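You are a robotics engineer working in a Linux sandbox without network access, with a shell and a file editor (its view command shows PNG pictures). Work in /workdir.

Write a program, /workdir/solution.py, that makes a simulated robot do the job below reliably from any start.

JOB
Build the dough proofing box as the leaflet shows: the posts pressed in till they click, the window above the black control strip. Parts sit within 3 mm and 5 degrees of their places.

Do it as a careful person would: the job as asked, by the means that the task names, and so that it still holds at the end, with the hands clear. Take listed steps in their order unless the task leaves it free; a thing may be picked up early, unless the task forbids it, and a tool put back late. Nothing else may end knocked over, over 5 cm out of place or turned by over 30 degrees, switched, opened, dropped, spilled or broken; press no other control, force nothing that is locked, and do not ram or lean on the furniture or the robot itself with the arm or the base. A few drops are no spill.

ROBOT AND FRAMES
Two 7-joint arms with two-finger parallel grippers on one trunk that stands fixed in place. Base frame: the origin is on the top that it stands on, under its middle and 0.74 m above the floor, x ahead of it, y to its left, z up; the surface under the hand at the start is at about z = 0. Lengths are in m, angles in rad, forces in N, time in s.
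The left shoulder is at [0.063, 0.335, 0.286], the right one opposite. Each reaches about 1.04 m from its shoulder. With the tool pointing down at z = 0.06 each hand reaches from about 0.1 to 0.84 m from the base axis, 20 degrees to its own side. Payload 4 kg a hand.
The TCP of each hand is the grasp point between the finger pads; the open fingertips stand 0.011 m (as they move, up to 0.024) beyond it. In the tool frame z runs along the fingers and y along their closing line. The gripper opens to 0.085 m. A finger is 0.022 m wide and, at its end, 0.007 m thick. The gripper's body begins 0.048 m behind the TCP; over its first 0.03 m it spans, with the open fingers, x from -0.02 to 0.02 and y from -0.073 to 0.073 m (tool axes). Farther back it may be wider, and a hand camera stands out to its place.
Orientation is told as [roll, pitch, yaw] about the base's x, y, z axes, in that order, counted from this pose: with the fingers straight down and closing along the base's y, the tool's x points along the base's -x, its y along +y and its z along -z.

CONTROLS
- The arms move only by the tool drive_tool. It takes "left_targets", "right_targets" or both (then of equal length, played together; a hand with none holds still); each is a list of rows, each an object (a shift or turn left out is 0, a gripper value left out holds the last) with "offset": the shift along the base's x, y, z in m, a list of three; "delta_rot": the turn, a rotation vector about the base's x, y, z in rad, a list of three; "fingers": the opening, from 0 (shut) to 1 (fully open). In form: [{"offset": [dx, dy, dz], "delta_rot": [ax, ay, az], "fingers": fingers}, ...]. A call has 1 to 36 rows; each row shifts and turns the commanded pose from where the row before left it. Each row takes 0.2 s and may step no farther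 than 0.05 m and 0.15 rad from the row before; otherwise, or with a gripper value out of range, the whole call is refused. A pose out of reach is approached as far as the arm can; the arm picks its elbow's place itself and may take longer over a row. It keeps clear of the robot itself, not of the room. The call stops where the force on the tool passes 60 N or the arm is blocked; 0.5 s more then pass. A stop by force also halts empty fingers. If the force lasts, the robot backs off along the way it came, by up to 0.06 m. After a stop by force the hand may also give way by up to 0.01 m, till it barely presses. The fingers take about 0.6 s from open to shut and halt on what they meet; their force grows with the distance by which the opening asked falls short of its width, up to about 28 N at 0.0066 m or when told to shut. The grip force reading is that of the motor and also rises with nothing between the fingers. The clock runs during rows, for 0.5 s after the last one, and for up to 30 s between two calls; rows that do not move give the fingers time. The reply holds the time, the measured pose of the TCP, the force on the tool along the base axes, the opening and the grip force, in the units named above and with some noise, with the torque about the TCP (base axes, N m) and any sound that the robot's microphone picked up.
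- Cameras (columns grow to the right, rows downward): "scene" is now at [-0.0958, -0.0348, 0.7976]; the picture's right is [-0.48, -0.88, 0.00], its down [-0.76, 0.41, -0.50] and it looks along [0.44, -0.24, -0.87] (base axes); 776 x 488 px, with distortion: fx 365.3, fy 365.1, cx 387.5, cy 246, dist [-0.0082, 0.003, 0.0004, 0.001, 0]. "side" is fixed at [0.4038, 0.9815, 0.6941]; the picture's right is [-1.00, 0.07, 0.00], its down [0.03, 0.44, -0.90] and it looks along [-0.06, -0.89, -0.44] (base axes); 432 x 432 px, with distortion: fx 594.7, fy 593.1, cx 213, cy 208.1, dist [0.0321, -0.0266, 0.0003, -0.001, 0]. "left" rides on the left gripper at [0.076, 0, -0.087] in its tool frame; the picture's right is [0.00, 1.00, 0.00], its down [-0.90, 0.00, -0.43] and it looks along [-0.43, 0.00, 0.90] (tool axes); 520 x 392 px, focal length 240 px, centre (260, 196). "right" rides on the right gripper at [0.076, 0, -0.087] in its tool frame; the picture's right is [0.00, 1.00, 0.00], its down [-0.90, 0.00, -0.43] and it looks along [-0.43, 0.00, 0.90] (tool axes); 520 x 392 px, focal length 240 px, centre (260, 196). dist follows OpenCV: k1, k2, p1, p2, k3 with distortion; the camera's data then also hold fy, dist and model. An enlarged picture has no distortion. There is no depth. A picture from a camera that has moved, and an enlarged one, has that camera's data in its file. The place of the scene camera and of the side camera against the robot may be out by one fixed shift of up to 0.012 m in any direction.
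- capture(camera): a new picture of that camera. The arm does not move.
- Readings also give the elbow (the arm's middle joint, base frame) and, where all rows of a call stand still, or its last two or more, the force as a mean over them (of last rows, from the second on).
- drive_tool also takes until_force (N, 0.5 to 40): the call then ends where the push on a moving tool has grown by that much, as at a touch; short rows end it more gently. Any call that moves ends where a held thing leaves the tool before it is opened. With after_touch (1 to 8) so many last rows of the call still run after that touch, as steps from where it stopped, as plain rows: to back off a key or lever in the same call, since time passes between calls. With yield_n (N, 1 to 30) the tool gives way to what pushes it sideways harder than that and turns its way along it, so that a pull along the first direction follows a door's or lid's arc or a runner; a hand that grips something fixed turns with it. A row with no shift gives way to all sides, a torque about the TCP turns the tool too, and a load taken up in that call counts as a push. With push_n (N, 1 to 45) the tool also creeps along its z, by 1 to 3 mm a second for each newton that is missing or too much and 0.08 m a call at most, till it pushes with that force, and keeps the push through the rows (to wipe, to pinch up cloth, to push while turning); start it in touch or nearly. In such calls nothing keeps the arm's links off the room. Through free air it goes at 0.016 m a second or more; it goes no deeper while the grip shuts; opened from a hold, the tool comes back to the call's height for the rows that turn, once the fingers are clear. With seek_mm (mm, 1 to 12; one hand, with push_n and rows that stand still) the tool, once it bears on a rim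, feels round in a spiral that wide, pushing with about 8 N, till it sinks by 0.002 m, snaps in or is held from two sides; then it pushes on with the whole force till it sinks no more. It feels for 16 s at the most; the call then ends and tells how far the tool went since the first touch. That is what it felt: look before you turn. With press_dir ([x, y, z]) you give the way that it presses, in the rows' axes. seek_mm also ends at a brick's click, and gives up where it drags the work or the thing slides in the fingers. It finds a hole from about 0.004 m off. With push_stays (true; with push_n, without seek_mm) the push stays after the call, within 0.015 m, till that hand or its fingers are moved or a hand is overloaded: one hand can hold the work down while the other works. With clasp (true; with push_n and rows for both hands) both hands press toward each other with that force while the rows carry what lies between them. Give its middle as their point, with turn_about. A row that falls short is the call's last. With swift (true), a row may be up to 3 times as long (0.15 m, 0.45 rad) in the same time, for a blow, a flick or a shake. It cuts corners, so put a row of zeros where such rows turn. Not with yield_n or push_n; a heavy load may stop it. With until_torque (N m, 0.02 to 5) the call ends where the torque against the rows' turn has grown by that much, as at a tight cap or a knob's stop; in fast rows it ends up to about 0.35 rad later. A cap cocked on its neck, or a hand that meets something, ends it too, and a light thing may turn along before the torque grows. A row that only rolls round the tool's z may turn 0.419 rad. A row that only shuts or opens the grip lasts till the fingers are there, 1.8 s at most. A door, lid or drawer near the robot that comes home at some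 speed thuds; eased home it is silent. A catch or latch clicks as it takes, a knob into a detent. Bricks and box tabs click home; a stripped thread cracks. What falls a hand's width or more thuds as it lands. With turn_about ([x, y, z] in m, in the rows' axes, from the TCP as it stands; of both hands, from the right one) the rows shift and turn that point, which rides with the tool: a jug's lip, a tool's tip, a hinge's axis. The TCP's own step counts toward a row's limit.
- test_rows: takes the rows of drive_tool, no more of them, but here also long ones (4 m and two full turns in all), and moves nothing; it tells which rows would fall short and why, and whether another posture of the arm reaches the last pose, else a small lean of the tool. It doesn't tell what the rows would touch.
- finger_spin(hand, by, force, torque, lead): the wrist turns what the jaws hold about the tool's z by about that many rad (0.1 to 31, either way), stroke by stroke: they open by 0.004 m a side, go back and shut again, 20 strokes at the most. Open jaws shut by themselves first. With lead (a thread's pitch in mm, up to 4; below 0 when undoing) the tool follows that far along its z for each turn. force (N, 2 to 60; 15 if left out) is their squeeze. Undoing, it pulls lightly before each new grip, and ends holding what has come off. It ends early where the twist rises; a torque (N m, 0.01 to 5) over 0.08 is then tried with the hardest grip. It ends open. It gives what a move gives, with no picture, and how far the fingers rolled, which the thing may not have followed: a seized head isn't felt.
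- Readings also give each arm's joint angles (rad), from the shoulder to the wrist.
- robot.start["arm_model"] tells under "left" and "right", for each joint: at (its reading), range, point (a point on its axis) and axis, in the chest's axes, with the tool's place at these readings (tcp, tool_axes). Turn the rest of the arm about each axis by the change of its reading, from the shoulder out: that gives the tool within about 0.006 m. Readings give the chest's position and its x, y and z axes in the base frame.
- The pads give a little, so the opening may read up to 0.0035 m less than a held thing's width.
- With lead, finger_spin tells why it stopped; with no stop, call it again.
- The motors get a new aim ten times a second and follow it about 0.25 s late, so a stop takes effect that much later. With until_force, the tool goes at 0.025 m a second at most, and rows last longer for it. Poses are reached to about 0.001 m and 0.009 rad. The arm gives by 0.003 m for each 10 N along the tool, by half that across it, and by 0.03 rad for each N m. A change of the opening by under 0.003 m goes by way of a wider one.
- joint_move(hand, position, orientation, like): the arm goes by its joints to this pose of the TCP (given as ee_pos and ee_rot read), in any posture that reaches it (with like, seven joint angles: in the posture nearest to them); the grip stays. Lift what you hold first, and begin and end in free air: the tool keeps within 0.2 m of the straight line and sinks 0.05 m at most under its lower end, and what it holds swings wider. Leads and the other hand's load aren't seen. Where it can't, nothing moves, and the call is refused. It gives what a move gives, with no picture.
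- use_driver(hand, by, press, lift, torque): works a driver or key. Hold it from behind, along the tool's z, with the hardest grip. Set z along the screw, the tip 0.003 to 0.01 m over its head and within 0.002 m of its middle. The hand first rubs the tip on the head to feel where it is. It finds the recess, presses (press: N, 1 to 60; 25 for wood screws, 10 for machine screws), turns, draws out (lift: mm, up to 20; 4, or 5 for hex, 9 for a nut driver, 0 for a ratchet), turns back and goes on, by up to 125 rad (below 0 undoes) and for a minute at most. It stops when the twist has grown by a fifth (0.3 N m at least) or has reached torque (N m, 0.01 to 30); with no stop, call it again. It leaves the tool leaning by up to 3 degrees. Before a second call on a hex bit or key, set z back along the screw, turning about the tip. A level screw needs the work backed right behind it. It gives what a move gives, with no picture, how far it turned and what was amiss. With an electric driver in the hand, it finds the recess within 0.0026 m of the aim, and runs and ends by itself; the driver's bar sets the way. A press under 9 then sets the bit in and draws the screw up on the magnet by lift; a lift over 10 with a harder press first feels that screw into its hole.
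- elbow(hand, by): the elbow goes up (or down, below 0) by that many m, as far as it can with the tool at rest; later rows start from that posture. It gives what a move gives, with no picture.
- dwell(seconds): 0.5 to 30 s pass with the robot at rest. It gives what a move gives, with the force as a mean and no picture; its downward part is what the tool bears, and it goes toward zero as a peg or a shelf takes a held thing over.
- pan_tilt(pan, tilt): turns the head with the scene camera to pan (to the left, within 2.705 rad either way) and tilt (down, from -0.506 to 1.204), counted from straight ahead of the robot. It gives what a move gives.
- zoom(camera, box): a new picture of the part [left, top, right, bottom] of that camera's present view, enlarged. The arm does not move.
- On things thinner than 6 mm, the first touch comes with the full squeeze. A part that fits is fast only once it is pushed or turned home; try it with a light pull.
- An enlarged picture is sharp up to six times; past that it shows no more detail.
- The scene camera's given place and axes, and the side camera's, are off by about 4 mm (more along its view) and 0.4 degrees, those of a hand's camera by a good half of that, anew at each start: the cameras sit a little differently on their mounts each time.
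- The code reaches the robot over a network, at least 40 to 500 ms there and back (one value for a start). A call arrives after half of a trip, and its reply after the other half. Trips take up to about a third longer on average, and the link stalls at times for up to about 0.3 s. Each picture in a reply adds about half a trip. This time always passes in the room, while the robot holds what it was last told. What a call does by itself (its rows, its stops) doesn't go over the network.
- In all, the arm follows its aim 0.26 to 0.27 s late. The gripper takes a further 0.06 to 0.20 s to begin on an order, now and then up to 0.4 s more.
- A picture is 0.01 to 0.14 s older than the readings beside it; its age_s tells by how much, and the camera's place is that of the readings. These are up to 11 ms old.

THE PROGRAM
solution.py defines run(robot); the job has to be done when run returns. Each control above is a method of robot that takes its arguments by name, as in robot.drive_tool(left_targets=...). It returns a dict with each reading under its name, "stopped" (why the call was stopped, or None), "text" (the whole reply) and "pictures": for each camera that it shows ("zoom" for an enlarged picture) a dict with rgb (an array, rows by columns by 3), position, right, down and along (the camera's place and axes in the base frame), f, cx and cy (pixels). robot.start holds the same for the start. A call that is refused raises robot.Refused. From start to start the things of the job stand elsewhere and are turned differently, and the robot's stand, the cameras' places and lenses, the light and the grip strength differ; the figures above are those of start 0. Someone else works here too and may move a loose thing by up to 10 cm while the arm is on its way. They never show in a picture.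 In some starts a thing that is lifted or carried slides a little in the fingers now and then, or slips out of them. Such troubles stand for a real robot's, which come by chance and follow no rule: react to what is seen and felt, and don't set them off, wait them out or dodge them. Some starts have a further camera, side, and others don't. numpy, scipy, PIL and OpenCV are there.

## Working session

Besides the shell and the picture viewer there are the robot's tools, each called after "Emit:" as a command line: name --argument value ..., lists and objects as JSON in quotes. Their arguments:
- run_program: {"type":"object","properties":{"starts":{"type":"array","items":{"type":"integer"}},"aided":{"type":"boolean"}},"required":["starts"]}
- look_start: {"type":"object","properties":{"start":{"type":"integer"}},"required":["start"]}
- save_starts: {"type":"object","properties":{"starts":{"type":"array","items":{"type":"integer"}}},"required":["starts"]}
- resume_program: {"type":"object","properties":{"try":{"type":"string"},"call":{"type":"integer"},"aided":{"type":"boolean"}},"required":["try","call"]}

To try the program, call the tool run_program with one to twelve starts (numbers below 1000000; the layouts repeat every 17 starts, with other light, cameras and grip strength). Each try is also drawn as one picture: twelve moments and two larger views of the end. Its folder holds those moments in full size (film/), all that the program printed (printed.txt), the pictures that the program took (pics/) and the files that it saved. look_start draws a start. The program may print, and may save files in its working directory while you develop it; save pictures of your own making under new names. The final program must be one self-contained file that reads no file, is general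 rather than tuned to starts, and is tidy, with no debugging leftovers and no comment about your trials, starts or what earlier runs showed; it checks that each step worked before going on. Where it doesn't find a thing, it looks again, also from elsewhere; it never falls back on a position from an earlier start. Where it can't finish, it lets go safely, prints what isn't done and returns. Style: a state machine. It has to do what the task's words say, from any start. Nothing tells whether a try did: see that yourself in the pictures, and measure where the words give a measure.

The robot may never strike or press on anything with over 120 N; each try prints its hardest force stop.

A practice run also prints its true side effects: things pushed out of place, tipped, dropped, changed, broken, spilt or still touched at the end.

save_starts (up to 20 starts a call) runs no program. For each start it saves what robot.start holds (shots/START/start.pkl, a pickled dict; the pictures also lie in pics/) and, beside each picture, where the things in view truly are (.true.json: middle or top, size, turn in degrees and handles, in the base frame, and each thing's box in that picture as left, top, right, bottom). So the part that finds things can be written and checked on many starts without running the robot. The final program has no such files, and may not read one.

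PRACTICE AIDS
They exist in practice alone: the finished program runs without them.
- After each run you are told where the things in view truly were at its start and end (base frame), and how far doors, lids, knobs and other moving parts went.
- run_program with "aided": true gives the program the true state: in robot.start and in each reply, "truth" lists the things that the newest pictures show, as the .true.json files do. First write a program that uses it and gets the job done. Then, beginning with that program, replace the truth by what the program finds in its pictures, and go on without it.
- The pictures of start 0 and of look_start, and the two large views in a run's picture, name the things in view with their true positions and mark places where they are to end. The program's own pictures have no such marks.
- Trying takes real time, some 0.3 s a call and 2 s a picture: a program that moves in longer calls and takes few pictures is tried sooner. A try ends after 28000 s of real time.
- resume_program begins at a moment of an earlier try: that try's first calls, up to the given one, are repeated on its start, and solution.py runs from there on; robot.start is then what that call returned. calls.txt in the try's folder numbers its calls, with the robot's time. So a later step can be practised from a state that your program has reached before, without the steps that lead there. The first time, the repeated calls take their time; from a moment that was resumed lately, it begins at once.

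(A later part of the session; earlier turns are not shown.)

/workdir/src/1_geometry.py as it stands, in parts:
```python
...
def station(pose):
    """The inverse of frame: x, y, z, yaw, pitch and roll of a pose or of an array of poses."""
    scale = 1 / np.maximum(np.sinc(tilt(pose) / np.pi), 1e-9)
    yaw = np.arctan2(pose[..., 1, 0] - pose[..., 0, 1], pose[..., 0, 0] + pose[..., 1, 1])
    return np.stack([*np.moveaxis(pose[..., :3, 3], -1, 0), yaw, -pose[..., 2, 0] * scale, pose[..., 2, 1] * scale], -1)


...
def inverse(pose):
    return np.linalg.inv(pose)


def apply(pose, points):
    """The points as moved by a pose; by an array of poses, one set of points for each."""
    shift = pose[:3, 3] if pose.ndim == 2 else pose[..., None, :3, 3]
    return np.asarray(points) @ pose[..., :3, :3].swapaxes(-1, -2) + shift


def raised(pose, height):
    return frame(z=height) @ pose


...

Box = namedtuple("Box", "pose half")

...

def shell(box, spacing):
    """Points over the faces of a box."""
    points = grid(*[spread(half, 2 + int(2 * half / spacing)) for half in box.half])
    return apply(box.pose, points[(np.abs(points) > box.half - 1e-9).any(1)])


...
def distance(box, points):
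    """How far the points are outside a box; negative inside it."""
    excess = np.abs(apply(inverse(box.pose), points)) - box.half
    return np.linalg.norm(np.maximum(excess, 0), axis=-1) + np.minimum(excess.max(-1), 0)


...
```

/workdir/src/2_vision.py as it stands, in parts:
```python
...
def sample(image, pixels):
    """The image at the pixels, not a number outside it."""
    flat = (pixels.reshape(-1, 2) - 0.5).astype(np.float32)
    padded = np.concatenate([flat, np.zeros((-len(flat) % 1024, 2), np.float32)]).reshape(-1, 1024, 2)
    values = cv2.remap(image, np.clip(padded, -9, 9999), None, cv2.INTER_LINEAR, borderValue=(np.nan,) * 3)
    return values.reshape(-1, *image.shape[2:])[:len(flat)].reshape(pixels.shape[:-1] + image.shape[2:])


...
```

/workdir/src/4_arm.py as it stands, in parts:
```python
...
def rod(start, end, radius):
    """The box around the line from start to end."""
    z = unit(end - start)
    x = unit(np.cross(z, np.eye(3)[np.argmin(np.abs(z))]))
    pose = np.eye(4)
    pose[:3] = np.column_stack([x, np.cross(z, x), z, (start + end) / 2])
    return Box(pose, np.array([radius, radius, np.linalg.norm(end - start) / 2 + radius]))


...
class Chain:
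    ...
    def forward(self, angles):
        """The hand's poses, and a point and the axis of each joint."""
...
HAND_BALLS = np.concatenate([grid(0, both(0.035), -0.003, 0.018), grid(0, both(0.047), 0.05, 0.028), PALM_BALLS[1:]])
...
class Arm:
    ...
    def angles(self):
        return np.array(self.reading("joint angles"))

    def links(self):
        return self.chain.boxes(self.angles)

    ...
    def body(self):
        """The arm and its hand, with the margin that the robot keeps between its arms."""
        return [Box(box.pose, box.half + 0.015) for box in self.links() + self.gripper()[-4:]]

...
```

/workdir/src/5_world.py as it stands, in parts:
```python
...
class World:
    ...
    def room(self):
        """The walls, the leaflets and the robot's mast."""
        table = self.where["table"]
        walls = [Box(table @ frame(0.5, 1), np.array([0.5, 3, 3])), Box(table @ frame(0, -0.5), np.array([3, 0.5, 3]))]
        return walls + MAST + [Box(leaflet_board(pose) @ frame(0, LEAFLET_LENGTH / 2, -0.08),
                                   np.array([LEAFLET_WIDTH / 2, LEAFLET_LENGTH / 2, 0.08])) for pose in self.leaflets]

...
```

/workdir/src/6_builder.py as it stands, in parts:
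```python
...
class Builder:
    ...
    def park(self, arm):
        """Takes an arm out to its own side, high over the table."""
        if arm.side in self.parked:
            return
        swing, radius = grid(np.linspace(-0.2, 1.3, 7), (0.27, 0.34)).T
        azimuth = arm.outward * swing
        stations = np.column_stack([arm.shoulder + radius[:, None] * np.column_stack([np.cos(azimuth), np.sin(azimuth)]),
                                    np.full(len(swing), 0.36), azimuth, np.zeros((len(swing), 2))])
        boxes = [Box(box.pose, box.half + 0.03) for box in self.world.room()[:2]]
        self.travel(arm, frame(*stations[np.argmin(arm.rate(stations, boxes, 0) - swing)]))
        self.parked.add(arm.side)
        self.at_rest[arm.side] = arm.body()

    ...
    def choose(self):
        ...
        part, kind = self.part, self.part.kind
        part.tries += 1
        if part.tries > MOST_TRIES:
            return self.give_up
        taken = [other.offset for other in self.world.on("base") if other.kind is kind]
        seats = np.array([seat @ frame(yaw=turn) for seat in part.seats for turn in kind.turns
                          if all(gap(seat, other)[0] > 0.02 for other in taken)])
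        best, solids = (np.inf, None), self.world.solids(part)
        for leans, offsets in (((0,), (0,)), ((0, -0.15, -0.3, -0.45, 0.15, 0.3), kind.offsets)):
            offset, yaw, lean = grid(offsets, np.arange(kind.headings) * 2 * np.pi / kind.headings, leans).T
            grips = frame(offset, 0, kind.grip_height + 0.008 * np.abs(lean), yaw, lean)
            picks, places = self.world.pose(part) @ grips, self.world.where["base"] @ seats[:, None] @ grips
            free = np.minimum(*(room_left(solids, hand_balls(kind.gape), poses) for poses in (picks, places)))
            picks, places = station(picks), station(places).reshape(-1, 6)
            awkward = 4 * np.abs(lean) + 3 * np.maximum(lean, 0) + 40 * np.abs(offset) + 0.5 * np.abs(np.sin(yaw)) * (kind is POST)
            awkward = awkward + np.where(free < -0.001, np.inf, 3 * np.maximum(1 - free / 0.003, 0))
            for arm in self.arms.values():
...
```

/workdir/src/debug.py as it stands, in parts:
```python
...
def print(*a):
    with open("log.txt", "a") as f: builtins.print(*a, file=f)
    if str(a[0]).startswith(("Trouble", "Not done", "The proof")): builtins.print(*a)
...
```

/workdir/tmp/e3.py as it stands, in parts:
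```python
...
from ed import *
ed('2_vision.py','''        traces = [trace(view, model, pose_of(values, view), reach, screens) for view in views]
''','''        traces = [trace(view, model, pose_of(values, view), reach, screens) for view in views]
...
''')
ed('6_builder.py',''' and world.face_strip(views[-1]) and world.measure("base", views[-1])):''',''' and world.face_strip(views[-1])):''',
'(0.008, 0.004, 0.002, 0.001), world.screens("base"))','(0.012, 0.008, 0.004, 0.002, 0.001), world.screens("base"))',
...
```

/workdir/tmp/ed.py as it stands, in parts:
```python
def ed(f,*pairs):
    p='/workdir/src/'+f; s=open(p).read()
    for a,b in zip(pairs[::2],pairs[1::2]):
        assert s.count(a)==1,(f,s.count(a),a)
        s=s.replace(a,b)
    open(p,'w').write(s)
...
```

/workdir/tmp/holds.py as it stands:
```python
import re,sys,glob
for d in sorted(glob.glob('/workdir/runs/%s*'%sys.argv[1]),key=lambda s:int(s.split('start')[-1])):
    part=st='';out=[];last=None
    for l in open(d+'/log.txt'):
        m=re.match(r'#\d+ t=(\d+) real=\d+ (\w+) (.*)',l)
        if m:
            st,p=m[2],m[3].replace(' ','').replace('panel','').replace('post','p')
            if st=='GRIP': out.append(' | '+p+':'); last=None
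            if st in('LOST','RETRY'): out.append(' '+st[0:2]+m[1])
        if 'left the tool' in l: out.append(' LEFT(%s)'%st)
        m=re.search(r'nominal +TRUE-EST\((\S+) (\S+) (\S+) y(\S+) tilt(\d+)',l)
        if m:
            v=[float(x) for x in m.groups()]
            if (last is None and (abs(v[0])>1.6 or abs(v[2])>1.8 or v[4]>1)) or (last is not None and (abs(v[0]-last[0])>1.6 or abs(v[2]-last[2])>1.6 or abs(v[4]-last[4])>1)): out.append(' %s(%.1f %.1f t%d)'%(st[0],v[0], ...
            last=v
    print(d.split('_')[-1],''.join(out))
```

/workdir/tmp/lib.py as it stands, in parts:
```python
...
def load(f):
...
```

View /workdir/runs/011_start0/film/11_314s.png

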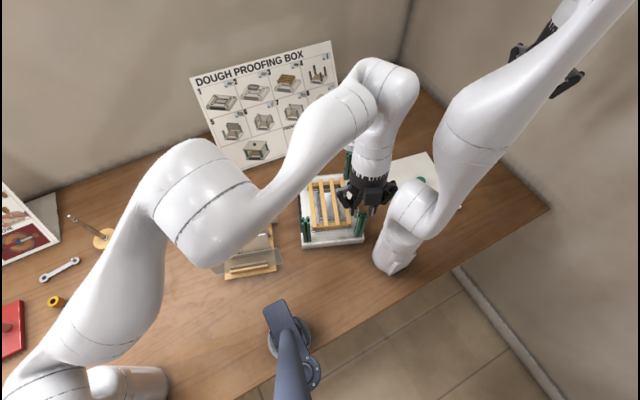

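```bash
cd /workdir; cat > tmp/t.py <<'EOF'
exec(open('/workdir/tmp/lib.py').read())
for tag in ('183','173'):
  try: s=load('011_start0:'+tag)
  except: continue
  L,R=s.b.arms['left'],s.b.arms['right']
  print(L.angles,R.angles)
  for a in (L,R):
    h,p,ax=a.chain.forward(a.angles[None]); print(p[0].round(3).tolist(), station(h[0]))
  for z in (0,0.016,0.05):
    c=apply(raised(L.pose,z),HAND_BALLS[:,:3])
    p=R.chain.forward(R.angles[None])[1][0]
    def seg(c,a,b):
        t=np.clip((c-a)@(b-a)/((b-a)@(b-a)),0,1); return np.linalg.norm(c-a-t[:,None]*(b-a),axis=1)
    print(z,'col',(seg(c,p[0]*[1,1,0],p[1])-HAND_BALLS[:,3]).round(3),'upper',(seg(c,p[1],p[3])-HAND_BALLS[:,3]).round(3))
EOF
python3 tmp/t.py
```

```text
[ 1.513  0.908  0.4    0.878 -0.417  1.501 -0.798] [-1.265  0.07   0.038  1.623 -0.003  1.447  0.005]
[[0.06, 0.33, 0.158], [0.065, 0.33, 0.286], [0.081, 0.165, 0.415], [0.085, -0.002, 0.543], [0.153, -0.196, 0.506], [0.19, -0.294, 0.489], [0.169, -0.285, 0.323]] [ 0.151 -0.277  0.182 -0.394  0.139  0.   ]
[[0.06, -0.33, 0.158], [0.055, -0.332, 0.286], [0.053, -0.348, 0.496], [0.064, -0.36, 0.706], [0.125, -0.558, 0.68], [0.153, -0.659, 0.667], [0.153, -0.659, 0.5]] [ 0.153 -0.659  0.358 -1.298 -0.001  0.   ]
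0 col [0.064 0.119 0.055 0.124 0.074 0.156 0.092 0.131 0.153 0.141] upper [0.118 0.157 0.072 0.134 0.074 0.157 0.078 0.124 0.148 0.085]
0.016 col [0.065 0.119 0.055 0.124 0.074 0.156 0.099 0.136 0.158 0.153] upper [0.105 0.148 0.064 0.13  0.074 0.156 0.078 0.123 0.148 0.085]
0.05 col [0.065 0.12  0.056 0.125 0.082 0.16  0.12  0.151 0.171 0.179] upper [0.083 0.132 0.056 0.125 0.074 0.156 0.079 0.123 0.148 0.085]
[ 1.499  0.902  0.422  0.789 -0.436  1.6   -0.799] [-1.265  0.07   0.038  1.623 -0.003  1.447  0.007]
[[0.06, 0.33, 0.158], [0.065, 0.33, 0.286], [0.084, 0.166, 0.416], [0.09, -0.0, 0.545], [0.159, -0.197, 0.528], [0.197, -0.295, 0.52], [0.174, -0.286, 0.355]] [ 0.154 -0.278  0.214 -0.402  0.147 -0.003]
[[0.06, -0.33, 0.158], [0.055, -0.332, 0.286], [0.053, -0.348, 0.496], [0.064, -0.36, 0.706], [0.125, -0.558, 0.68], [0.153, -0.659, 0.667], [0.153, -0.659, 0.5]] [ 0.153 -0.659  0.358 -1.296 -0.001  0.   ]
0 col [0.069 0.122 0.06  0.128 0.081 0.162 0.112 0.146 0.167 0.168] upper [0.097 0.142 0.063 0.13  0.078 0.161 0.083 0.128 0.152 0.091]
0.016 col [0.069 0.123 0.06  0.128 0.085 0.163 0.121 0.154 0.174 0.18 ] upper [0.088 0.135 0.06  0.128 0.078 0.161 0.083 0.128 0.152 0.091]
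0.05 col [0.07  0.123 0.064 0.131 0.1   0.172 0.145 0.173 0.191 0.208] upper [0.073 0.126 0.06  0.129 0.078 0.16  0.084 0.127 0.152 0.091]
```

```bash
cd /workdir; cat > tmp/e1.py <<'EOF'
exec(open('/workdir/tmp/ed.py').read())
ed('1_geometry.py','Box = namedtuple("Box", "pose half")','Box = namedtuple("Box", "pose half rounding", defaults=[0.0])',
'''    excess = np.abs(apply(inverse(box.pose), points)) - box.half
    return np.linalg.norm(np.maximum(excess, 0), axis=-1) + np.minimum(excess.max(-1), 0)''',
'''    excess = np.abs(apply(inverse(box.pose), points)) - box.half + box.rounding
    return np.linalg.norm(np.maximum(excess, 0), axis=-1) + np.minimum(excess.max(-1), 0) - box.rounding''',
'''def shell(''','''def padded(box, pad):
    return Box(box.pose, box.half + pad, box.rounding + pad)


def shell(''')
ed('4_arm.py','"""The box around the line from start to end."""','"""The rounded box around the line from start to end."""',
'np.linalg.norm(end - start) / 2 + radius]))','np.linalg.norm(end - start) / 2 + radius]), radius)',
'[Box(box.pose, box.half + 0.015) for box in self.links()','[padded(box, 0.017) for box in self.links()')
ed('6_builder.py','[Box(box.pose, box.half + 0.03) for box in self.world.room()[:2]]','[padded(box, 0.03) for box in self.world.room()[:2]]',
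'(0, -0.15, -0.3, -0.45, 0.15, 0.3)','(0, -0.15, -0.3, -0.45, 0.15, 0.3, 0.45)')
ed('2_vision.py','''    padded = np.concatenate([flat, np.zeros((-len(flat) % 1024, 2), np.float32)]).reshape(-1, 1024, 2)
    values = cv2.remap(image, np.clip(padded,''','''    rows = np.concatenate([flat, np.zeros((-len(flat) % 1024, 2), np.float32)]).reshape(-1, 1024, 2)
    values = cv2.remap(image, np.clip(rows,''')
EOF
python3 tmp/e1.py; ./build.sh; bash tmp/pl.sh | cut -c1-200
```

```text
1662 solution.py
0  pa:r2.9(0,0.30) ra:r2.1(-20,0.15) po:r0.0 po:r0.1 po:r0.5 po:r7.9(0,0.45) ba:r1.9(-15,0.15) si:r0.1 si:l1.4 wi:l0.1 li:r2.6 sim 442 cpu 13 jm 16
1  pa:r1.5 ra:r0.3 po:r0.1 po:l0.8 po:l0.1 po:l0.2 ba:l0.2 si:r0.7 si:r0.0 wi:r0.2 li:r2.1(0,0.30) sim 399 cpu 6 jm 2
2  pa:r1.9(0,0.15) ra:r0.1 po:l0.9 po:l0.2 po:l1.3 po:l3.3(0,0.45) ba:l0.3 si:l0.3 si:l2.6(0,0.30) wi:l2.5 li:l0.1 sim 436 cpu 9 jm 13
3  pa:r0.9 ra:r0.4 po:l0.9 po:l0.2 po:l0.3 po:l0.2 ba:l0.2 si:l0.1 si:l0.2 wi:r0.9 li:l0.8 sim 443 cpu 7 jm 14
4  pa:r4.2(0,0.45) ra:r3.1(0,0.30) po:r0.1 po:r0.1 po:r1.7 po:r2.7(0,0.30) ba:r0.2 si:r0.1 si:r2.1 wi:l2.1(-15,-0.15) li:r0.7 sim 437 cpu 9 jm 17
5  pa:r1.2 ra:r1.2 po:l0.9 po:l0.2 po:l0.2 po:l0.2 ba:l0.4 si:l0.2 si:l0.2 wi:l1.6 li:r1.1 sim 426 cpu 8 jm 12
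6  pa:r3.3(20,0.00) ra:r0.3 po:r0.1 po:l0.9 po:l0.5 po:l0.4 ba:l1.0 si:l2.1(15,0.15) si:r4.3(0,-0.15) wi:r0.8 li:l0.8 sim 441 cpu 8 jm 15
7  pa:r2.9(0,0.30) ra:r0.2 po:l1.7 po:l0.3 po:l1.2 po:l2.8 ba:l0.2 si:l0.4 si:l3.4 wi:r2.4(0,-0.15) li:l0.7 sim 473 cpu 11 jm 19
8  pa:r4.2 ra:r0.2 po:r0.1 po:r0.1 po:l1.3 po:l1.0 ba:l0.3 si:r0.7 si:r3.6 wi:r1.5 li:r2.2(0,0.30) sim 409 cpu 11 jm 8
9  pa:r0.9 ra:r0.2 po:r0.1 po:r0.1 po:r0.1 po:r0.7 ba:r0.2 si:r0.0 si:r0.1 wi:r0.2 li:r1.1 sim 403 cpu 13 jm 10
10  pa:r0.8 ra:r0.1 po:r0.2 po:r0.2 po:r0.3 po:l1.0 ba:r0.7 si:r0.2 si:r3.3 wi:r0.1 li:r0.0 sim 430 cpu 7 jm 13
   !! miss 0.000 room 0.008 carry side panel 2 [ 1.389  0.942  0.191  0.42  -0.158  1.786 -0.228]
11  pa:r2.0(0,0.15) ra:r1.2(0,0.15) po:r0.1 po:r0.1 po:l1.4 po:l1.4(0,-0.15) ba:r0.7 si:r0.2 si:l5.7(15,0.00) wi:l0.4 li:r1.9(0,0.15) sim 440 cpu 9 jm 13
12  pa:r4.4(0,0.30) ra:r5.1(0,0.15) po:r0.2 po:r0.2 po:r1.6(0,0.15) po:r2.2(0,0.30) ba:r0.1 si:r0.6 si:r4.1(-15,0.45) wi:r2.1(0,0.30) li:r0.1 sim 443 cpu 8 jm 15
   !! miss 0.000 room 0.006 approach pan [-0.93   0.187  0.16   2.306 -0.051  0.802 -0.007]
   !! miss 0.000 room 0.006 approach pan [-0.978  0.447  0.117  2.415 -0.137  0.436  0.082]
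   !! miss 0.000 room 0.003 grip pan [-0.986  0.479  0.109  2.41  -0.145  0.409  0.09 ]
   !! miss 0.000 room 0.006 grip pan [-1.011  0.567  0.076  2.438 -0.173  0.292  0.114]
   !! miss 0.000 room 0.006 grip pan [-1.011  0.567  0.076  2.438 -0.173  0.292  0.114]
   !! miss 0.000 room 0.006 grip pan [-0.974  0.444  0.122  2.415 -0.14   0.44   0.085]
   !! miss 0.000 room 0.006 carry pan [ 0.441  0.602 -0.281  1.71   0.068  0.959 -0.796]
13  pa:r7.8(20,0.15) ra:r0.3 po:r0.1 po:r0.4 po:l1.0 po:l0.3 ba:l0.2 si:l0.6 si:r0.8 wi:r0.1 li:r1.6(0,0.15) sim 415 cpu 10 jm 9
   !! miss 0.000 room 0.005 approach window [ 1.251  0.843 -0.101  0.86  -0.13   1.035  0.486]
14  pa:r0.8 ra:r0.1 po:l0.9 po:l0.1 po:l1.4 po:l2.5 ba:l0.2 si:l0.7 si:r3.0(0,-0.45) wi:r3.4(0,-0.45) li:l0.9 sim 464 cpu 9 jm 21
15  pa:r1.1 ra:r0.2 po:r0.0 po:r0.0 po:l0.9 po:l0.3 ba:l0.1 si:l0.2 si:l0.2 wi:l0.0 li:l1.5(0,-0.30) sim 405 cpu 8 jm 9
16  pa:r1.6 ra:r0.8 po:r0.1 po:r0.1 po:r0.1 po:l1.6 ba:l0.0 si:l0.2 si:r0.7 wi:r0.7 li:r2.4 sim 424 cpu 9 jm 12
```

Emit:
run_program --starts '[34,35,36,38,40,41,43,44,45,46,47,48]' --aided true

```text
start 34: the program ran to its end; ended at 954 s after 493 calls; force stops 0; side effects: none; picture: runs/012_start34/film.png
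truly, at the start (base frame, m): proofer base middle [0.264, -0.252, 0.02], turned 158.0 degrees; water pan middle [0.336, -0.731, 0.008], turned -141.0 degrees; slatted rack middle [0.499, -0.672, 0.015], turned 120.0 degrees; proofer lid middle [0.206, -0.543, 0.019], turned 170.0 degrees; clear window panel middle [0.209, 0.02, 0.065], turned -108.0 degrees; short side panel middle [0.249, 0.006, 0.065], turned -108.0 degrees; short side panel middle [0.289, -0.007, 0.065], turned -108.0 degrees; long back panel middle [0.329, -0.02, 0.065], turned -108.0 degrees; corner post middle [0.461, 0.189, 0.076], turned -103.0 degrees; corner post middle [0.448, 0.135, 0.076], turned -103.0 degrees; corner post middle [0.436, 0.081, 0.076], turned -103.0 degrees; corner post middle [0.423, 0.028, 0.076], turned -103.0 degrees; post stand middle [0.442, 0.108, 0.013], turned -103.0 degrees; leaflet middle [0.607, -0.253, 0.133], turned -95.0 degrees; panel stand middle [0.269, 0.0, 0.015], turned -108.0 degrees; crank knob middle [0.469, 0.25, 0.021], turned 90.0 degrees
truly, at the end (base frame, m): proofer base middle [0.264, -0.252, 0.02], turned 158.0 degrees; water pan middle [0.265, -0.252, 0.042], turned 158.0 degrees; slatted rack middle [0.265, -0.252, 0.049], turned 157.0 degrees; proofer lid middle [0.206, -0.543, 0.019], turned 170.0 degrees; clear window panel middle [0.209, 0.02, 0.065], turned -108.0 degrees; short side panel middle [0.248, 0.007, 0.065], turned -108.0 degrees; short side panel middle [0.352, -0.289, 0.091], turned -112.0 degrees; long back panel middle [0.237, -0.317, 0.091], turned 158.0 degrees; corner post middle [0.15, -0.281, 0.082], turned 67.0 degrees; corner post middle [0.203, -0.151, 0.082], turned -112.0 degrees; corner post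 middle [0.379, -0.223, 0.082], turned 158.0 degrees; corner post middle [0.326, -0.353, 0.082], turned 157.0 degrees; mill foot middle [0.349, 0.68, 0.075], turned -90.0 degrees; grind spacer middle [0.269, 0.505, 0.005], turned -90.0 degrees; cone burr middle [0.269, 0.43, 0.012], turned -90.0 degrees; bearing bush middle [0.359, 0.485, 0.016], turned -90.0 degrees
Trouble: the post 4 won't go in
Not done: side panel 2, window, lid

start 35: the program ran to its end; ended at 550 s after 222 calls; force stops 0; side effects: none; picture: runs/012_start35/film.png
truly, at the start (base frame, m): proofer base middle [0.314, -0.047, 0.02], turned 127.0 degrees; water pan middle [0.312, -0.541, 0.008], turned -102.0 degrees; slatted rack middle [0.553, -0.348, 0.015], turned -136.0 degrees; proofer lid middle [0.27, -0.321, 0.019], turned 7.0 degrees; clear window panel middle [0.205, 0.246, 0.065], turned -90.0 degrees; short side panel middle [0.247, 0.246, 0.065], turned -90.0 degrees; short side panel middle [0.289, 0.245, 0.065], turned -90.0 degrees; long back panel middle [0.331, 0.245, 0.065], turned -90.0 degrees; corner post middle [0.428, 0.319, 0.076], turned -75.0 degrees; corner post middle [0.442, 0.266, 0.076], turned -75.0 degrees; corner post middle [0.457, 0.213, 0.076], turned -75.0 degrees; corner post middle [0.471, 0.16, 0.076], turned -75.0 degrees; post stand middle [0.449, 0.24, 0.013], turned -75.0 degrees; leaflet middle [0.644, -0.008, 0.133], turned -92.0 degrees; panel stand middle [0.268, 0.246, 0.015], turned -90.0 degrees; crank knob middle [0.469, 0.45, 0.021], turned 90.0 degrees
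truly, at the end (base frame, m): proofer base middle [0.314, -0.047, 0.02], turned 127.0 degrees; water pan middle [0.314, -0.046, 0.042], turned -53.0 degrees; slatted rack middle [0.313, -0.048, 0.049], turned -53.0 degrees; proofer lid middle [0.27, -0.321, 0.019], turned 7.0 degrees; clear window panel middle [0.205, 0.246, 0.065], turned -90.0 degrees; short side panel middle [0.247, 0.246, 0.065], turned -90.0 degrees; short side panel middle [0.289, 0.245, 0.065], turned -90.0 degrees; long back panel middle [0.331, 0.245, 0.065], turned -90.0 degrees; corner post middle [0.428, 0.319, 0.076], turned -75.0 degrees; corner post middle [0.442, 0.266, 0.076], turned -75.0 degrees; corner post middle [0.457, 0.213, 0.076], turned -75.0 degrees; corner post middle [0.427, -0.081, 0.082], turned -143.0 degrees; cone burr middle [0.269, 0.63, 0.012], turned -90.0 degrees; grind spacer middle [0.269, 0.705, 0.005], turned -90.0 degrees; ring burr middle [0.279, 0.54, 0.01], turned -90.0 degrees; bearing bush middle [0.359, 0.685, 0.016], turned -90.0 degrees
Not done: post 2, post 3, post 4, back panel, side panel 1, side panel 2, window, lid

start 36: the program ran to its end; ended at 466 s after 267 calls; force stops 0; side effects: none; picture: runs/012_start36/film.png
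truly, at the start (base frame, m): proofer base middle [0.276, 0.222, 0.02], turned -179.0 degrees; water pan middle [0.3, -0.319, 0.008], turned -3.0 degrees; slatted rack middle [0.459, -0.149, 0.015], turned -171.0 degrees; proofer lid middle [0.216, -0.081, 0.019], turned -137.0 degrees; clear window panel middle [0.275, 0.416, 0.065], turned -81.0 degrees; short side panel middle [0.316, 0.422, 0.065], turned -81.0 degrees; short side panel middle [0.358, 0.428, 0.065], turned -81.0 degrees; long back panel middle [0.4, 0.434, 0.065], turned -81.0 degrees; corner post middle [0.495, 0.488, 0.076], turned -89.0 degrees; corner post middle [0.497, 0.433, 0.076], turned -89.0 degrees; corner post middle [0.498, 0.378, 0.076], turned -89.0 degrees; corner post middle [0.499, 0.323, 0.076], turned -89.0 degrees; post stand middle [0.497, 0.405, 0.013], turned -89.0 degrees; crank knob middle [0.469, 0.65, 0.021], turned 90.0 degrees; panel stand middle [0.337, 0.425, 0.015], turned -81.0 degrees; spindle middle [0.479, 0.745, 0.085], turned -90.0 degrees
truly, at the end (base frame, m): proofer base middle [0.275, 0.222, 0.02], turned -179.0 degrees; water pan middle [0.276, 0.223, 0.042], turned 1.0 degrees; slatted rack middle [0.275, 0.223, 0.049], turned -179.0 degrees; proofer lid middle [0.216, -0.081, 0.019], turned -137.0 degrees; clear window panel middle [0.275, 0.416, 0.065], turned -81.0 degrees; short side panel middle [0.316, 0.422, 0.065], turned -81.0 degrees; short side panel middle [0.358, 0.428, 0.065], turned -81.0 degrees; long back panel middle [0.4, 0.434, 0.065], turned -81.0 degrees; corner post middle [0.507, 0.49, 0.076], turned -179.0 degrees; corner post middle [0.182, 0.15, 0.082], turned 91.0 degrees; corner post middle [0.372, 0.154, 0.082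], turned -179.0 degrees; corner post middle [0.369, 0.294, 0.082], turned 1.0 degrees; feed worm middle [0.279, 0.66, 0.016], turned -90.0 degrees; ring burr middle [0.279, 0.74, 0.01], turned -90.0 degrees; cone burr middle [0.269, 0.83, 0.012], turned -90.0 degrees; spindle cap middle [0.369, 0.67, 0.009], turned 90.0 degrees
Trouble: the post 4 won't go in
Not done: post 4, back panel, side panel 1, side panel 2, window, lid

start 38: the program ran to its end; ended at 701 s after 368 calls; force stops 0; side effects: none; picture: runs/012_start38/film.png
truly, at the start (base frame, m): proofer base middle [0.279, -0.353, 0.02], turned -113.0 degrees; water pan middle [0.314, -0.913, 0.008], turned -104.0 degrees; slatted rack middle [0.374, -0.648, 0.015], turned -157.0 degrees; proofer lid middle [0.09, -0.632, 0.019], turned -18.0 degrees; clear window panel middle [0.11, -0.113, 0.065], turned -82.0 degrees; short side panel middle [0.152, -0.107, 0.065], turned -82.0 degrees; short side panel middle [0.193, -0.101, 0.065], turned -82.0 degrees; long back panel middle [0.235, -0.096, 0.065], turned -82.0 degrees; corner post middle [0.341, 0.036, 0.076], turned -81.0 degrees; corner post middle [0.35, -0.018, 0.076], turned -81.0 degrees; corner post middle [0.358, -0.073, 0.076], turned -81.0 degrees; corner post middle [0.366, -0.127, 0.076], turned -81.0 degrees; post stand middle [0.354, -0.045, 0.013], turned -81.0 degrees; crank knob middle [0.419, 0.1, 0.021], turned 90.0 degrees; spindle middle [0.429, 0.195, 0.085], turned -90.0 degrees; spindle cap middle [0.319, 0.12, 0.009], turned 90.0 degrees
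truly, at the end (base frame, m): proofer base middle [0.278, -0.352, 0.02], turned -113.0 degrees; water pan middle [0.279, -0.352, 0.042], turned -114.0 degrees; slatted rack middle [0.279, -0.352, 0.049], turned -113.0 degrees; proofer lid middle [0.09, -0.632, 0.019], turned -18.0 degrees; clear window panel middle [0.107, -0.112, 0.065], turned -82.0 degrees; short side panel middle [0.242, -0.439, 0.091], turned 157.0 degrees; short side panel middle [0.316, -0.264, 0.091], turned 157.0 degrees; long back panel middle [0.343, -0.38, 0.091], turned -113.0 degrees; corner post middle [0.176, -0.412, 0.082], turned 156.0 degrees; corner post middle [0.252, -0.237, 0.082], turned -114.0 degrees; corner post middle [0.38, -0.293, 0.082], turned 156.0 degrees; corner post middle [0.305, -0.467, 0.082], turned 156.0 degrees; mill foot middle [0.299, 0.53, 0.075], turned -90.0 degrees
Trouble: the base isn't where it was
Not done: window, lid

start 40: the program ran to its end; ended at 890 s after 455 calls; force stops 0; side effects: none; picture: runs/012_start40/film.png
truly, at the start (base frame, m): proofer base middle [0.233, 0.0, 0.02], turned 180.0 degrees; water pan middle [0.271, -0.477, 0.008], turned -63.0 degrees; slatted rack middle [0.441, -0.385, 0.015], turned 85.0 degrees; proofer lid middle [0.253, -0.29, 0.019], turned -92.0 degrees; clear window panel middle [0.199, 0.279, 0.065], turned -51.0 degrees; short side panel middle [0.232, 0.305, 0.065], turned -51.0 degrees; short side panel middle [0.265, 0.331, 0.065], turned -51.0 degrees; long back panel middle [0.298, 0.358, 0.065], turned -51.0 degrees; corner post middle [0.431, 0.37, 0.076], turned -92.0 degrees; corner post middle [0.429, 0.315, 0.076], turned -92.0 degrees; corner post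 middle [0.427, 0.261, 0.076], turned -92.0 degrees; corner post middle [0.424, 0.206, 0.076], turned -92.0 degrees; spindle middle [0.429, 0.595, 0.085], turned -90.0 degrees; crank knob middle [0.419, 0.5, 0.021], turned 90.0 degrees; leaflet middle [0.593, -0.045, 0.133], turned -90.0 degrees; post stand middle [0.428, 0.288, 0.013], turned -92.0 degrees
truly, at the end (base frame, m): proofer base middle [0.232, 0.0, 0.02], turned 180.0 degrees; water pan middle [0.232, 0.0, 0.042], turned 179.0 degrees; slatted rack middle [0.232, -0.001, 0.049], turned 180.0 degrees; proofer lid middle [0.231, 0.001, 0.16], turned 0.0 degrees; clear window panel middle [0.233, 0.07, 0.091], turned 0.0 degrees; short side panel middle [0.137, 0.0, 0.091], turned -91.0 degrees; short side panel middle [0.327, -0.002, 0.091], turned -90.0 degrees; long back panel middle [0.231, -0.071, 0.091], turned 0.0 degrees; corner post middle [0.137, -0.07, 0.082], turned 180.0 degrees; corner post middle [0.138, 0.07, 0.082], turned 180.0 degrees; corner post middle [0.327, -0.071, 0.082], turned 179.0 degrees; corner post middle [0.328, 0.069, 0.082], turned -91.0 degrees; ring burr middle [0.229, 0.59, 0.01], turned -90.0 degrees; feed worm middle [0.229, 0.51, 0.016], turned -90.0 degrees; thumb nut middle [0.319, 0.66, 0.009], turned 90.0 degrees; thumb nut middle [0.319, 0.59, 0.009], turned 90.0 degrees
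Trouble: can't find: base
The proofing box is built.

start 41: the program ran to its end; ended at 380 s after 204 calls; force stops 0; side effects: none; picture: runs/012_start41/film.png
truly, at the start (base frame, m): proofer base middle [0.241, 0.046, 0.02], turned -27.0 degrees; water pan middle [0.272, -0.383, 0.008], turned 11.0 degrees; slatted rack middle [0.573, -0.339, 0.015], turned 168.0 degrees; proofer lid middle [0.248, -0.224, 0.019], turned 172.0 degrees; clear window panel middle [0.237, 0.337, 0.065], turned -121.0 degrees; short side panel middle [0.273, 0.315, 0.065], turned -121.0 degrees; short side panel middle [0.309, 0.294, 0.065], turned -121.0 degrees; long back panel middle [0.345, 0.272, 0.065], turned -121.0 degrees; corner post middle [0.519, 0.424, 0.076], turned -89.0 degrees; corner post middle [0.519, 0.369, 0.076], turned -89.0 degrees; corner post middle [0.52, 0.314, 0.076], turned -89.0 degrees; corner post middle [0.521, 0.259, 0.076], turned -89.0 degrees; post stand middle [0.52, 0.341, 0.013], turned -89.0 degrees; crank knob middle [0.469, 0.5, 0.021], turned 90.0 degrees; spindle middle [0.479, 0.595, 0.085], turned -90.0 degrees; panel stand middle [0.291, 0.305, 0.015], turned -121.0 degrees
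truly, at the end (base frame, m): proofer base middle [0.24, 0.046, 0.02], turned -27.0 degrees; water pan middle [0.24, 0.045, 0.042], turned 153.0 degrees; slatted rack middle [0.239, 0.046, 0.049], turned -27.0 degrees; proofer lid middle [0.248, -0.224, 0.019], turned 172.0 degrees; clear window panel middle [0.237, 0.337, 0.065], turned -121.0 degrees; short side panel middle [0.273, 0.315, 0.065], turned -121.0 degrees; short side panel middle [0.309, 0.294, 0.065], turned -121.0 degrees; long back panel middle [0.345, 0.272, 0.065], turned -121.0 degrees; corner post middle [0.519, 0.424, 0.076], turned -89.0 degrees; corner post middle [0.405, 0.303, 0.01], turned -12.0 degrees; corner post middle [0.293, -0.06, 0.082], turned 153.0 degrees; corner post middle [0.357, 0.065, 0.082], turned 153.0 degrees; cone burr middle [0.269, 0.68, 0.012], turned -90.0 degrees; ring burr middle [0.279, 0.59, 0.01], turned -90.0 degrees; grind spacer middle [0.269, 0.755, 0.005], turned -90.0 degrees; feed worm middle [0.279, 0.51, 0.016], turned -90.0 degrees
Not done: post 3, post 4, back panel, side panel 1, side panel 2, window, lid

start 43: the program ran to its end; ended at 559 s after 315 calls; force stops 0; side effects: none; picture: runs/012_start43/film.png
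truly, at the start (base frame, m): proofer base middle [0.382, -0.241, 0.02], turned -88.0 degrees; water pan middle [0.411, -0.71, 0.008], turned -6.0 degrees; slatted rack middle [0.491, -0.558, 0.015], turned 2.0 degrees; proofer lid middle [0.218, -0.542, 0.019], turned 1.0 degrees; clear window panel middle [0.245, 0.082, 0.065], turned -89.0 degrees; short side panel middle [0.287, 0.082, 0.065], turned -89.0 degrees; short side panel middle [0.329, 0.083, 0.065], turned -89.0 degrees; long back panel middle [0.371, 0.083, 0.065], turned -89.0 degrees; corner post middle [0.475, 0.186, 0.076], turned -93.0 degrees; corner post middle [0.472, 0.131, 0.076], turned -93.0 degrees; corner post middle [0.468, 0.076, 0.076], turned -93.0 degrees; corner post middle [0.465, 0.021, 0.076], turned -93.0 degrees; post stand middle [0.47, 0.103, 0.013], turned -93.0 degrees; leaflet middle [0.631, -0.203, 0.133], turned -90.0 degrees; panel stand middle [0.308, 0.082, 0.015], turned -89.0 degrees; crank knob middle [0.469, 0.25, 0.021], turned 90.0 degrees
truly, at the end (base frame, m): proofer base middle [0.382, -0.241, 0.02], turned -88.0 degrees; water pan middle [0.381, -0.24, 0.042], turned 92.0 degrees; slatted rack middle [0.382, -0.241, 0.049], turned 92.0 degrees; proofer lid middle [0.218, -0.542, 0.019], turned 1.0 degrees; clear window panel middle [0.244, 0.082, 0.065], turned -89.0 degrees; short side panel middle [0.379, -0.146, 0.091], turned -178.0 degrees; short side panel middle [0.386, -0.337, 0.091], turned -178.0 degrees; long back panel middle [0.453, -0.24, 0.091], turned -88.0 degrees; corner post middle [0.309, -0.149, 0.082], turned -178.0 degrees; corner post middle [0.449, -0.144, 0.082], turned -178.0 degrees; corner post middle [0.315, -0.338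, 0.082], turned -178.0 degrees; corner post middle [0.455, -0.334, 0.082], turned -178.0 degrees; mill foot middle [0.349, 0.68, 0.075], turned -90.0 degrees; grind spacer middle [0.269, 0.505, 0.005], turned -90.0 degrees; cone burr middle [0.269, 0.43, 0.012], turned -90.0 degrees; bearing bush middle [0.359, 0.485, 0.016], turned -90.0 degrees
Not done: window, lid

start 44: the program ran to its end; ended at 710 s after 387 calls; force stops 0; side effects: none; picture: runs/012_start44/film.png
truly, at the start (base frame, m): proofer base middle [0.341, -0.348, 0.02], turned 16.0 degrees; water pan middle [0.336, -0.829, 0.008], turned 162.0 degrees; slatted rack middle [0.567, -0.703, 0.015], turned -1.0 degrees; proofer lid middle [0.162, -0.643, 0.019], turned 158.0 degrees; clear window panel middle [0.179, -0.062, 0.065], turned -103.0 degrees; short side panel middle [0.219, -0.071, 0.065], turned -103.0 degrees; short side panel middle [0.26, -0.081, 0.065], turned -103.0 degrees; long back panel middle [0.301, -0.09, 0.065], turned -103.0 degrees; corner post middle [0.412, 0.029, 0.076], turned -74.0 degrees; corner post middle [0.427, -0.024, 0.076], turned -74.0 degrees; corner post middle [0.442, -0.077, 0.076], turned -74.0 degrees; corner post middle [0.457, -0.13, 0.076], turned -74.0 degrees; post stand middle [0.434, -0.051, 0.013], turned -74.0 degrees; panel stand middle [0.24, -0.076, 0.015], turned -103.0 degrees; crank knob middle [0.469, 0.15, 0.021], turned 90.0 degrees; spindle cap middle [0.369, 0.17, 0.009], turned 90.0 degrees
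truly, at the end (base frame, m): proofer base middle [0.341, -0.348, 0.02], turned 16.0 degrees; water pan middle [0.341, -0.348, 0.042], turned -164.0 degrees; slatted rack middle [0.341, -0.348, 0.049], turned 16.0 degrees; proofer lid middle [0.341, -0.348, 0.16], turned -164.0 degrees; clear window panel middle [0.359, -0.416, 0.091], turned -164.0 degrees; short side panel middle [0.249, -0.373, 0.091], turned 106.0 degrees; short side panel middle [0.432, -0.322, 0.091], turned 105.0 degrees; long back panel middle [0.322, -0.28, 0.091], turned -164.0 degrees; corner post middle [0.23, -0.306, 0.082], turned -75.0 degrees; corner post middle [0.268, -0.441, 0.082], turned -164.0 degrees; corner post middle [0.451, -0.39, 0.082], turned -164.0 degrees; corner post middle [0.413, -0.255, 0.082], turned -164.0 degrees; mill foot middle [0.349, 0.58, 0.075], turned -90.0 degrees
The proofing box is built.

start 45: the program ran to its end; ended at 496 s after 298 calls; force stops 0; side effects: none; picture: runs/012_start45/film.png
truly, at the start (base frame, m): proofer base middle [0.277, -0.245, 0.02], turned -152.0 degrees; water pan middle [0.264, -0.709, 0.008], turned 34.0 degrees; slatted rack middle [0.571, -0.626, 0.015], turned -111.0 degrees; proofer lid middle [0.217, -0.505, 0.019], turned -178.0 degrees; clear window panel middle [0.258, 0.096, 0.065], turned -121.0 degrees; short side panel middle [0.294, 0.075, 0.065], turned -121.0 degrees; short side panel middle [0.33, 0.053, 0.065], turned -121.0 degrees; long back panel middle [0.366, 0.032, 0.065], turned -121.0 degrees; corner post middle [0.484, 0.106, 0.076], turned -86.0 degrees; corner post middle [0.488, 0.051, 0.076], turned -86.0 degrees; corner post middle [0.492, -0.004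, 0.076], turned -86.0 degrees; corner post middle [0.496, -0.059, 0.076], turned -86.0 degrees; post stand middle [0.49, 0.024, 0.013], turned -86.0 degrees; panel stand middle [0.312, 0.064, 0.015], turned -121.0 degrees; leaflet middle [0.653, -0.219, 0.133], turned -90.0 degrees; crank knob middle [0.469, 0.25, 0.021], turned 90.0 degrees
truly, at the end (base frame, m): proofer base middle [0.277, -0.245, 0.02], turned -152.0 degrees; water pan middle [0.277, -0.244, 0.042], turned -152.0 degrees; slatted rack middle [0.276, -0.246, 0.049], turned 28.0 degrees; proofer lid middle [0.217, -0.505, 0.019], turned -178.0 degrees; clear window panel middle [0.258, 0.096, 0.065], turned -121.0 degrees; short side panel middle [0.294, 0.075, 0.065], turned -121.0 degrees; short side panel middle [0.33, 0.053, 0.065], turned -121.0 degrees; long back panel middle [0.366, 0.032, 0.065], turned -121.0 degrees; corner post middle [0.484, 0.106, 0.076], turned -86.0 degrees; corner post middle [0.488, 0.051, 0.076], turned -86.0 degrees; corner post middle [0.394, -0.263, 0.082], turned -152.0 degrees; corner post middle [0.328, -0.139, 0.082], turned -152.0 degrees; mill foot middle [0.349, 0.68, 0.075], turned -90.0 degrees; grind spacer middle [0.269, 0.505, 0.005], turned -90.0 degrees; cone burr middle [0.269, 0.43, 0.012], turned -90.0 degrees; bearing bush middle [0.359, 0.485, 0.016], turned -90.0 degrees
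Not done: post 3, post 4, back panel, side panel 1, side panel 2, window, lid

start 46: the program ran to its end; ended at 892 s after 425 calls; force stops 0; side effects: proof window is still touched; picture: runs/012_start46/film.png
truly, at the start (base frame, m): proofer base middle [0.231, -0.518, 0.02], turned 141.0 degrees; water pan middle [0.312, -1.044, 0.008], turned -88.0 degrees; slatted rack middle [0.557, -0.856, 0.015], turned -78.0 degrees; proofer lid middle [0.24, -0.823, 0.019], turned -161.0 degrees; clear window panel middle [0.21, -0.216, 0.065], turned -107.0 degrees; short side panel middle [0.25, -0.228, 0.065], turned -107.0 degrees; short side panel middle [0.29, -0.241, 0.065], turned -107.0 degrees; long back panel middle [0.331, -0.253, 0.065], turned -107.0 degrees; corner post middle [0.46, -0.198, 0.076], turned -89.0 degrees; corner post middle [0.461, -0.253, 0.076], turned -89.0 degrees; corner post middle [0.462, -0.308, 0.076], turned -89.0 degrees; corner post middle [0.463, -0.363, 0.076], turned -89.0 degrees; spindle middle [0.479, 0.045, 0.085], turned -90.0 degrees; crank knob middle [0.469, -0.05, 0.021], turned 90.0 degrees; leaflet middle [0.631, -0.532, 0.133], turned -94.0 degrees; spindle stand middle [0.479, 0.045, 0.013], turned 90.0 degrees
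truly, at the end (base frame, m): proofer base middle [0.231, -0.518, 0.02], turned 142.0 degrees; water pan middle [0.231, -0.519, 0.042], turned -38.0 degrees; slatted rack middle [0.231, -0.519, 0.049], turned 141.0 degrees; proofer lid middle [0.237, -0.82, 0.019], turned -160.0 degrees; clear window panel middle [0.153, -0.352, 0.07], turned 143.0 degrees; short side panel middle [0.157, -0.46, 0.091], turned 52.0 degrees; short side panel middle [0.306, -0.578, 0.091], turned 52.0 degrees; long back panel middle [0.188, -0.573, 0.091], turned 141.0 degrees; corner post middle [0.2, -0.404, 0.082], turned 141.0 degrees; corner post middle [0.113, -0.514, 0.082], turned 141.0 degrees; corner post middle [0.262, -0.632, 0.082], turned 142.0 degrees; corner post middle [0.349, -0.522, 0.082], turned -39.0 degrees
Not done: window, lid

start 47: the program ran to its end; ended at 34 s after 8 calls; force stops 0; side effects: none; picture: runs/012_start47/film.png
truly, at the start (base frame, m): proofer base middle [0.41, -0.054, 0.02], turned 176.0 degrees; water pan middle [0.18, -0.542, 0.008], turned 115.0 degrees; slatted rack middle [0.567, -0.409, 0.015], turned -92.0 degrees; proofer lid middle [0.287, -0.32, 0.019], turned -164.0 degrees; clear window panel middle [0.192, 0.223, 0.065], turned -96.0 degrees; short side panel middle [0.234, 0.219, 0.065], turned -96.0 degrees; short side panel middle [0.275, 0.215, 0.065], turned -96.0 degrees; long back panel middle [0.317, 0.21, 0.065], turned -96.0 degrees; corner post middle [0.438, 0.324, 0.076], turned -95.0 degrees; corner post middle [0.433, 0.27, 0.076], turned -95.0 degrees; corner post middle [0.428, 0.215, 0.076], turned -95.0 degrees; corner post middle [0.423, 0.16, 0.076], turned -95.0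 degrees; post stand middle [0.431, 0.242, 0.013], turned -95.0 degrees; leaflet middle [0.647, -0.059, 0.133], turned -90.0 degrees; crank knob middle [0.469, 0.45, 0.021], turned 90.0 degrees; panel stand middle [0.255, 0.217, 0.015], turned -96.0 degrees
truly, at the end (base frame, m): proofer base middle [0.41, -0.054, 0.02], turned 176.0 degrees; water pan middle [0.18, -0.542, 0.008], turned 115.0 degrees; slatted rack middle [0.567, -0.409, 0.015], turned -92.0 degrees; proofer lid middle [0.287, -0.32, 0.019], turned -164.0 degrees; clear window panel middle [0.192, 0.223, 0.065], turned -96.0 degrees; short side panel middle [0.234, 0.219, 0.065], turned -96.0 degrees; short side panel middle [0.275, 0.215, 0.065], turned -96.0 degrees; long back panel middle [0.317, 0.21, 0.065], turned -96.0 degrees; corner post middle [0.438, 0.324, 0.076], turned -95.0 degrees; corner post middle [0.433, 0.27, 0.076], turned -95.0 degrees; corner post middle [0.428, 0.215, 0.076], turned -95.0 degrees; corner post middle [0.423, 0.16, 0.076], turned -95.0 degrees; cone burr middle [0.269, 0.63, 0.012], turned -90.0 degrees; grind spacer middle [0.269, 0.705, 0.005], turned -90.0 degrees; ring burr middle [0.279, 0.54, 0.01], turned -90.0 degrees; bearing bush middle [0.359, 0.685, 0.016], turned -90.0 degrees
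Trouble: no arm can take the pan to its seat
Not done: pan, rack, post 1, post 2, post 3, post 4, back panel, side panel 1, side panel 2, window, lid

start 48: the program ran to its end; ended at 824 s after 437 calls; force stops 0; side effects: none; picture: runs/012_start48/film.png
truly, at the start (base frame, m): proofer base middle [0.235, 0.097, 0.02], turned 123.0 degrees; water pan middle [0.349, -0.356, 0.008], turned -12.0 degrees; slatted rack middle [0.456, -0.229, 0.015], turned 9.0 degrees; proofer lid middle [0.117, -0.166, 0.019], turned 174.0 degrees; clear window panel middle [0.209, 0.403, 0.065], turned -80.0 degrees; short side panel middle [0.25, 0.411, 0.065], turned -80.0 degrees; short side panel middle [0.291, 0.418, 0.065], turned -80.0 degrees; long back panel middle [0.333, 0.425, 0.065], turned -80.0 degrees; corner post middle [0.443, 0.52, 0.076], turned -100.0 degrees; corner post middle [0.433, 0.466, 0.076], turned -100.0 degrees; corner post middle [0.424, 0.412, 0.076], turned -100.0 degrees; corner post middle [0.414, 0.357, 0.076], turned -100.0 degrees; leaflet middle [0.57, 0.076, 0.133], turned -99.0 degrees; post stand middle [0.429, 0.439, 0.013], turned -100.0 degrees; panel stand middle [0.271, 0.414, 0.015], turned -80.0 degrees; crank knob middle [0.419, 0.6, 0.021], turned 90.0 degrees
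truly, at the end (base frame, m): proofer base middle [0.235, 0.096, 0.02], turned 123.0 degrees; water pan middle [0.236, 0.097, 0.042], turned 123.0 degrees; slatted rack middle [0.235, 0.096, 0.049], turned 122.0 degrees; proofer lid middle [0.234, 0.097, 0.16], turned 123.0 degrees; clear window panel middle [0.294, 0.135, 0.091], turned -57.0 degrees; short side panel middle [0.184, 0.177, 0.091], turned -147.0 degrees; short side panel middle [0.286, 0.016, 0.091], turned -147.0 degrees; long back panel middle [0.176, 0.058, 0.091], turned 123.0 degrees; corner post middle [0.243, 0.214, 0.082], turned 122.0 degrees; corner post middle [0.125, 0.139, 0.082], turned 33.0 degrees; corner post middle [0.345, 0.054, 0.082], turned 123.0 degrees; corner post middle [0.227, -0.021, 0.082], turned 122.0 degrees; feed worm middle [0.229, 0.61, 0.016], turned -90.0 degrees; ring burr middle [0.229, 0.69, 0.01], turned -90.0 degrees; thumb nut middle [0.319, 0.69, 0.009], turned 90.0 degrees; spindle cap middle [0.319, 0.62, 0.009], turned 90.0 degrees
Trouble: the post 3 won't go in
The proofing box is built.
```

```bash
cd /workdir; cp -r src /tmp/src_012; sed -i 's/st\[0:2\]+m\[1\]/st[0:2]+l.split()[0]/; s/if st in(.LOST.,.RETRY.)/if st in("LOST","RETRY","RECOVER","SEARCH")/' tmp/holds.py; python3 tmp/holds.py 012 | cut -c1-420
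```

```text
start34  | pan: | rack: | p1: RE#92 | p2: RE#127 RE#137 RE#150 A(1.5 2.0 t2) | p3: | p4: RE#210 RE#220 RE#230 RE#240 RE#250 RE#260 RE#260 | p4: | back: RE#390 | side1: C(2.1 -0.6 t0)
start35  | pan: | rack: | p1:
start36  | pan: | rack: A(0.5 -7.9 t0) | p1: | p2: | p3: | p4: RE#183 RE#193 RE#203 RE#213 RE#223 RE#233 RE#233 LO#239
start38  | pan: | rack: | p1: RE#94 | p2: | p3: C(1.9 -1.3 t0) | p4: C(3.0 -0.4 t0) | back: C(2.1 -0.1 t0) | side1: C(2.1 0.4 t0) | side2: C(1.8 -0.1 t0) RE#268 RE#279 RE#290 | window: C(2.1 1.0 t0) RE#337 LO#341
start40  | pan: | rack: | p1: C(1.7 0.8 t0) RE#166 | p2: | p3: | p4: RE#261 | back: | side1: | side2: | window: RE#395 RE#406 | lid:
start41  | pan: | rack: A(-1.2 -3.7 t0) | p1: | p2: A(0.4 -2.0 t0) RE#139 RE#149 | p3: LEFT(CARRY) LO#177
start43  | pan: | rack: | p1: | p2: C(-1.9 -1.9 t0) RE#117 | p3: | p4: | back: | side1: A(0.3 -3.7 t0) | side2: SE#277 | window:
start44  | pan: | rack: | p1: RE#95 | p2: | p3: RE#155 | p4: | back: | side1: RE#265 | side2: C(2.0 0.2 t0) SE#323 SE#327 | window: C(3.3 0.4 t0) | lid:
start45  | pan: | rack: LEFT(CARRY) LO#63 | rack: LEFT(GRIP) LO#102 | rack: LEFT(GRIP) LO#139 | rack: | p1: | p2: C(-1.0 -10.3 t0) S(-0.3 -12.0 t0) RE#238
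start46  | pan: C(-0.5 -1.9 t0) LEFT(CARRY) LO#37 | pan: LEFT(CARRY) LO#80 | pan: C(2.4 8.3 t9) | rack: | p1: C(-2.1 0.0 t0) | p2: | p3: | p4: | back: | side1: | side2: SE#369 SE#374 SE#380 SE#385 | window: LEFT(CARRY) LO#399
start47  RE#7
start48  | pan: | rack: | p1: | p2: | p3: RE#169 RE#179 RE#189 RE#199 RE#209 RE#219 RE#219 | p3: C(2.2 -0.4 t0) | p4: | back: | side1: | side2: | window: | lid:
```

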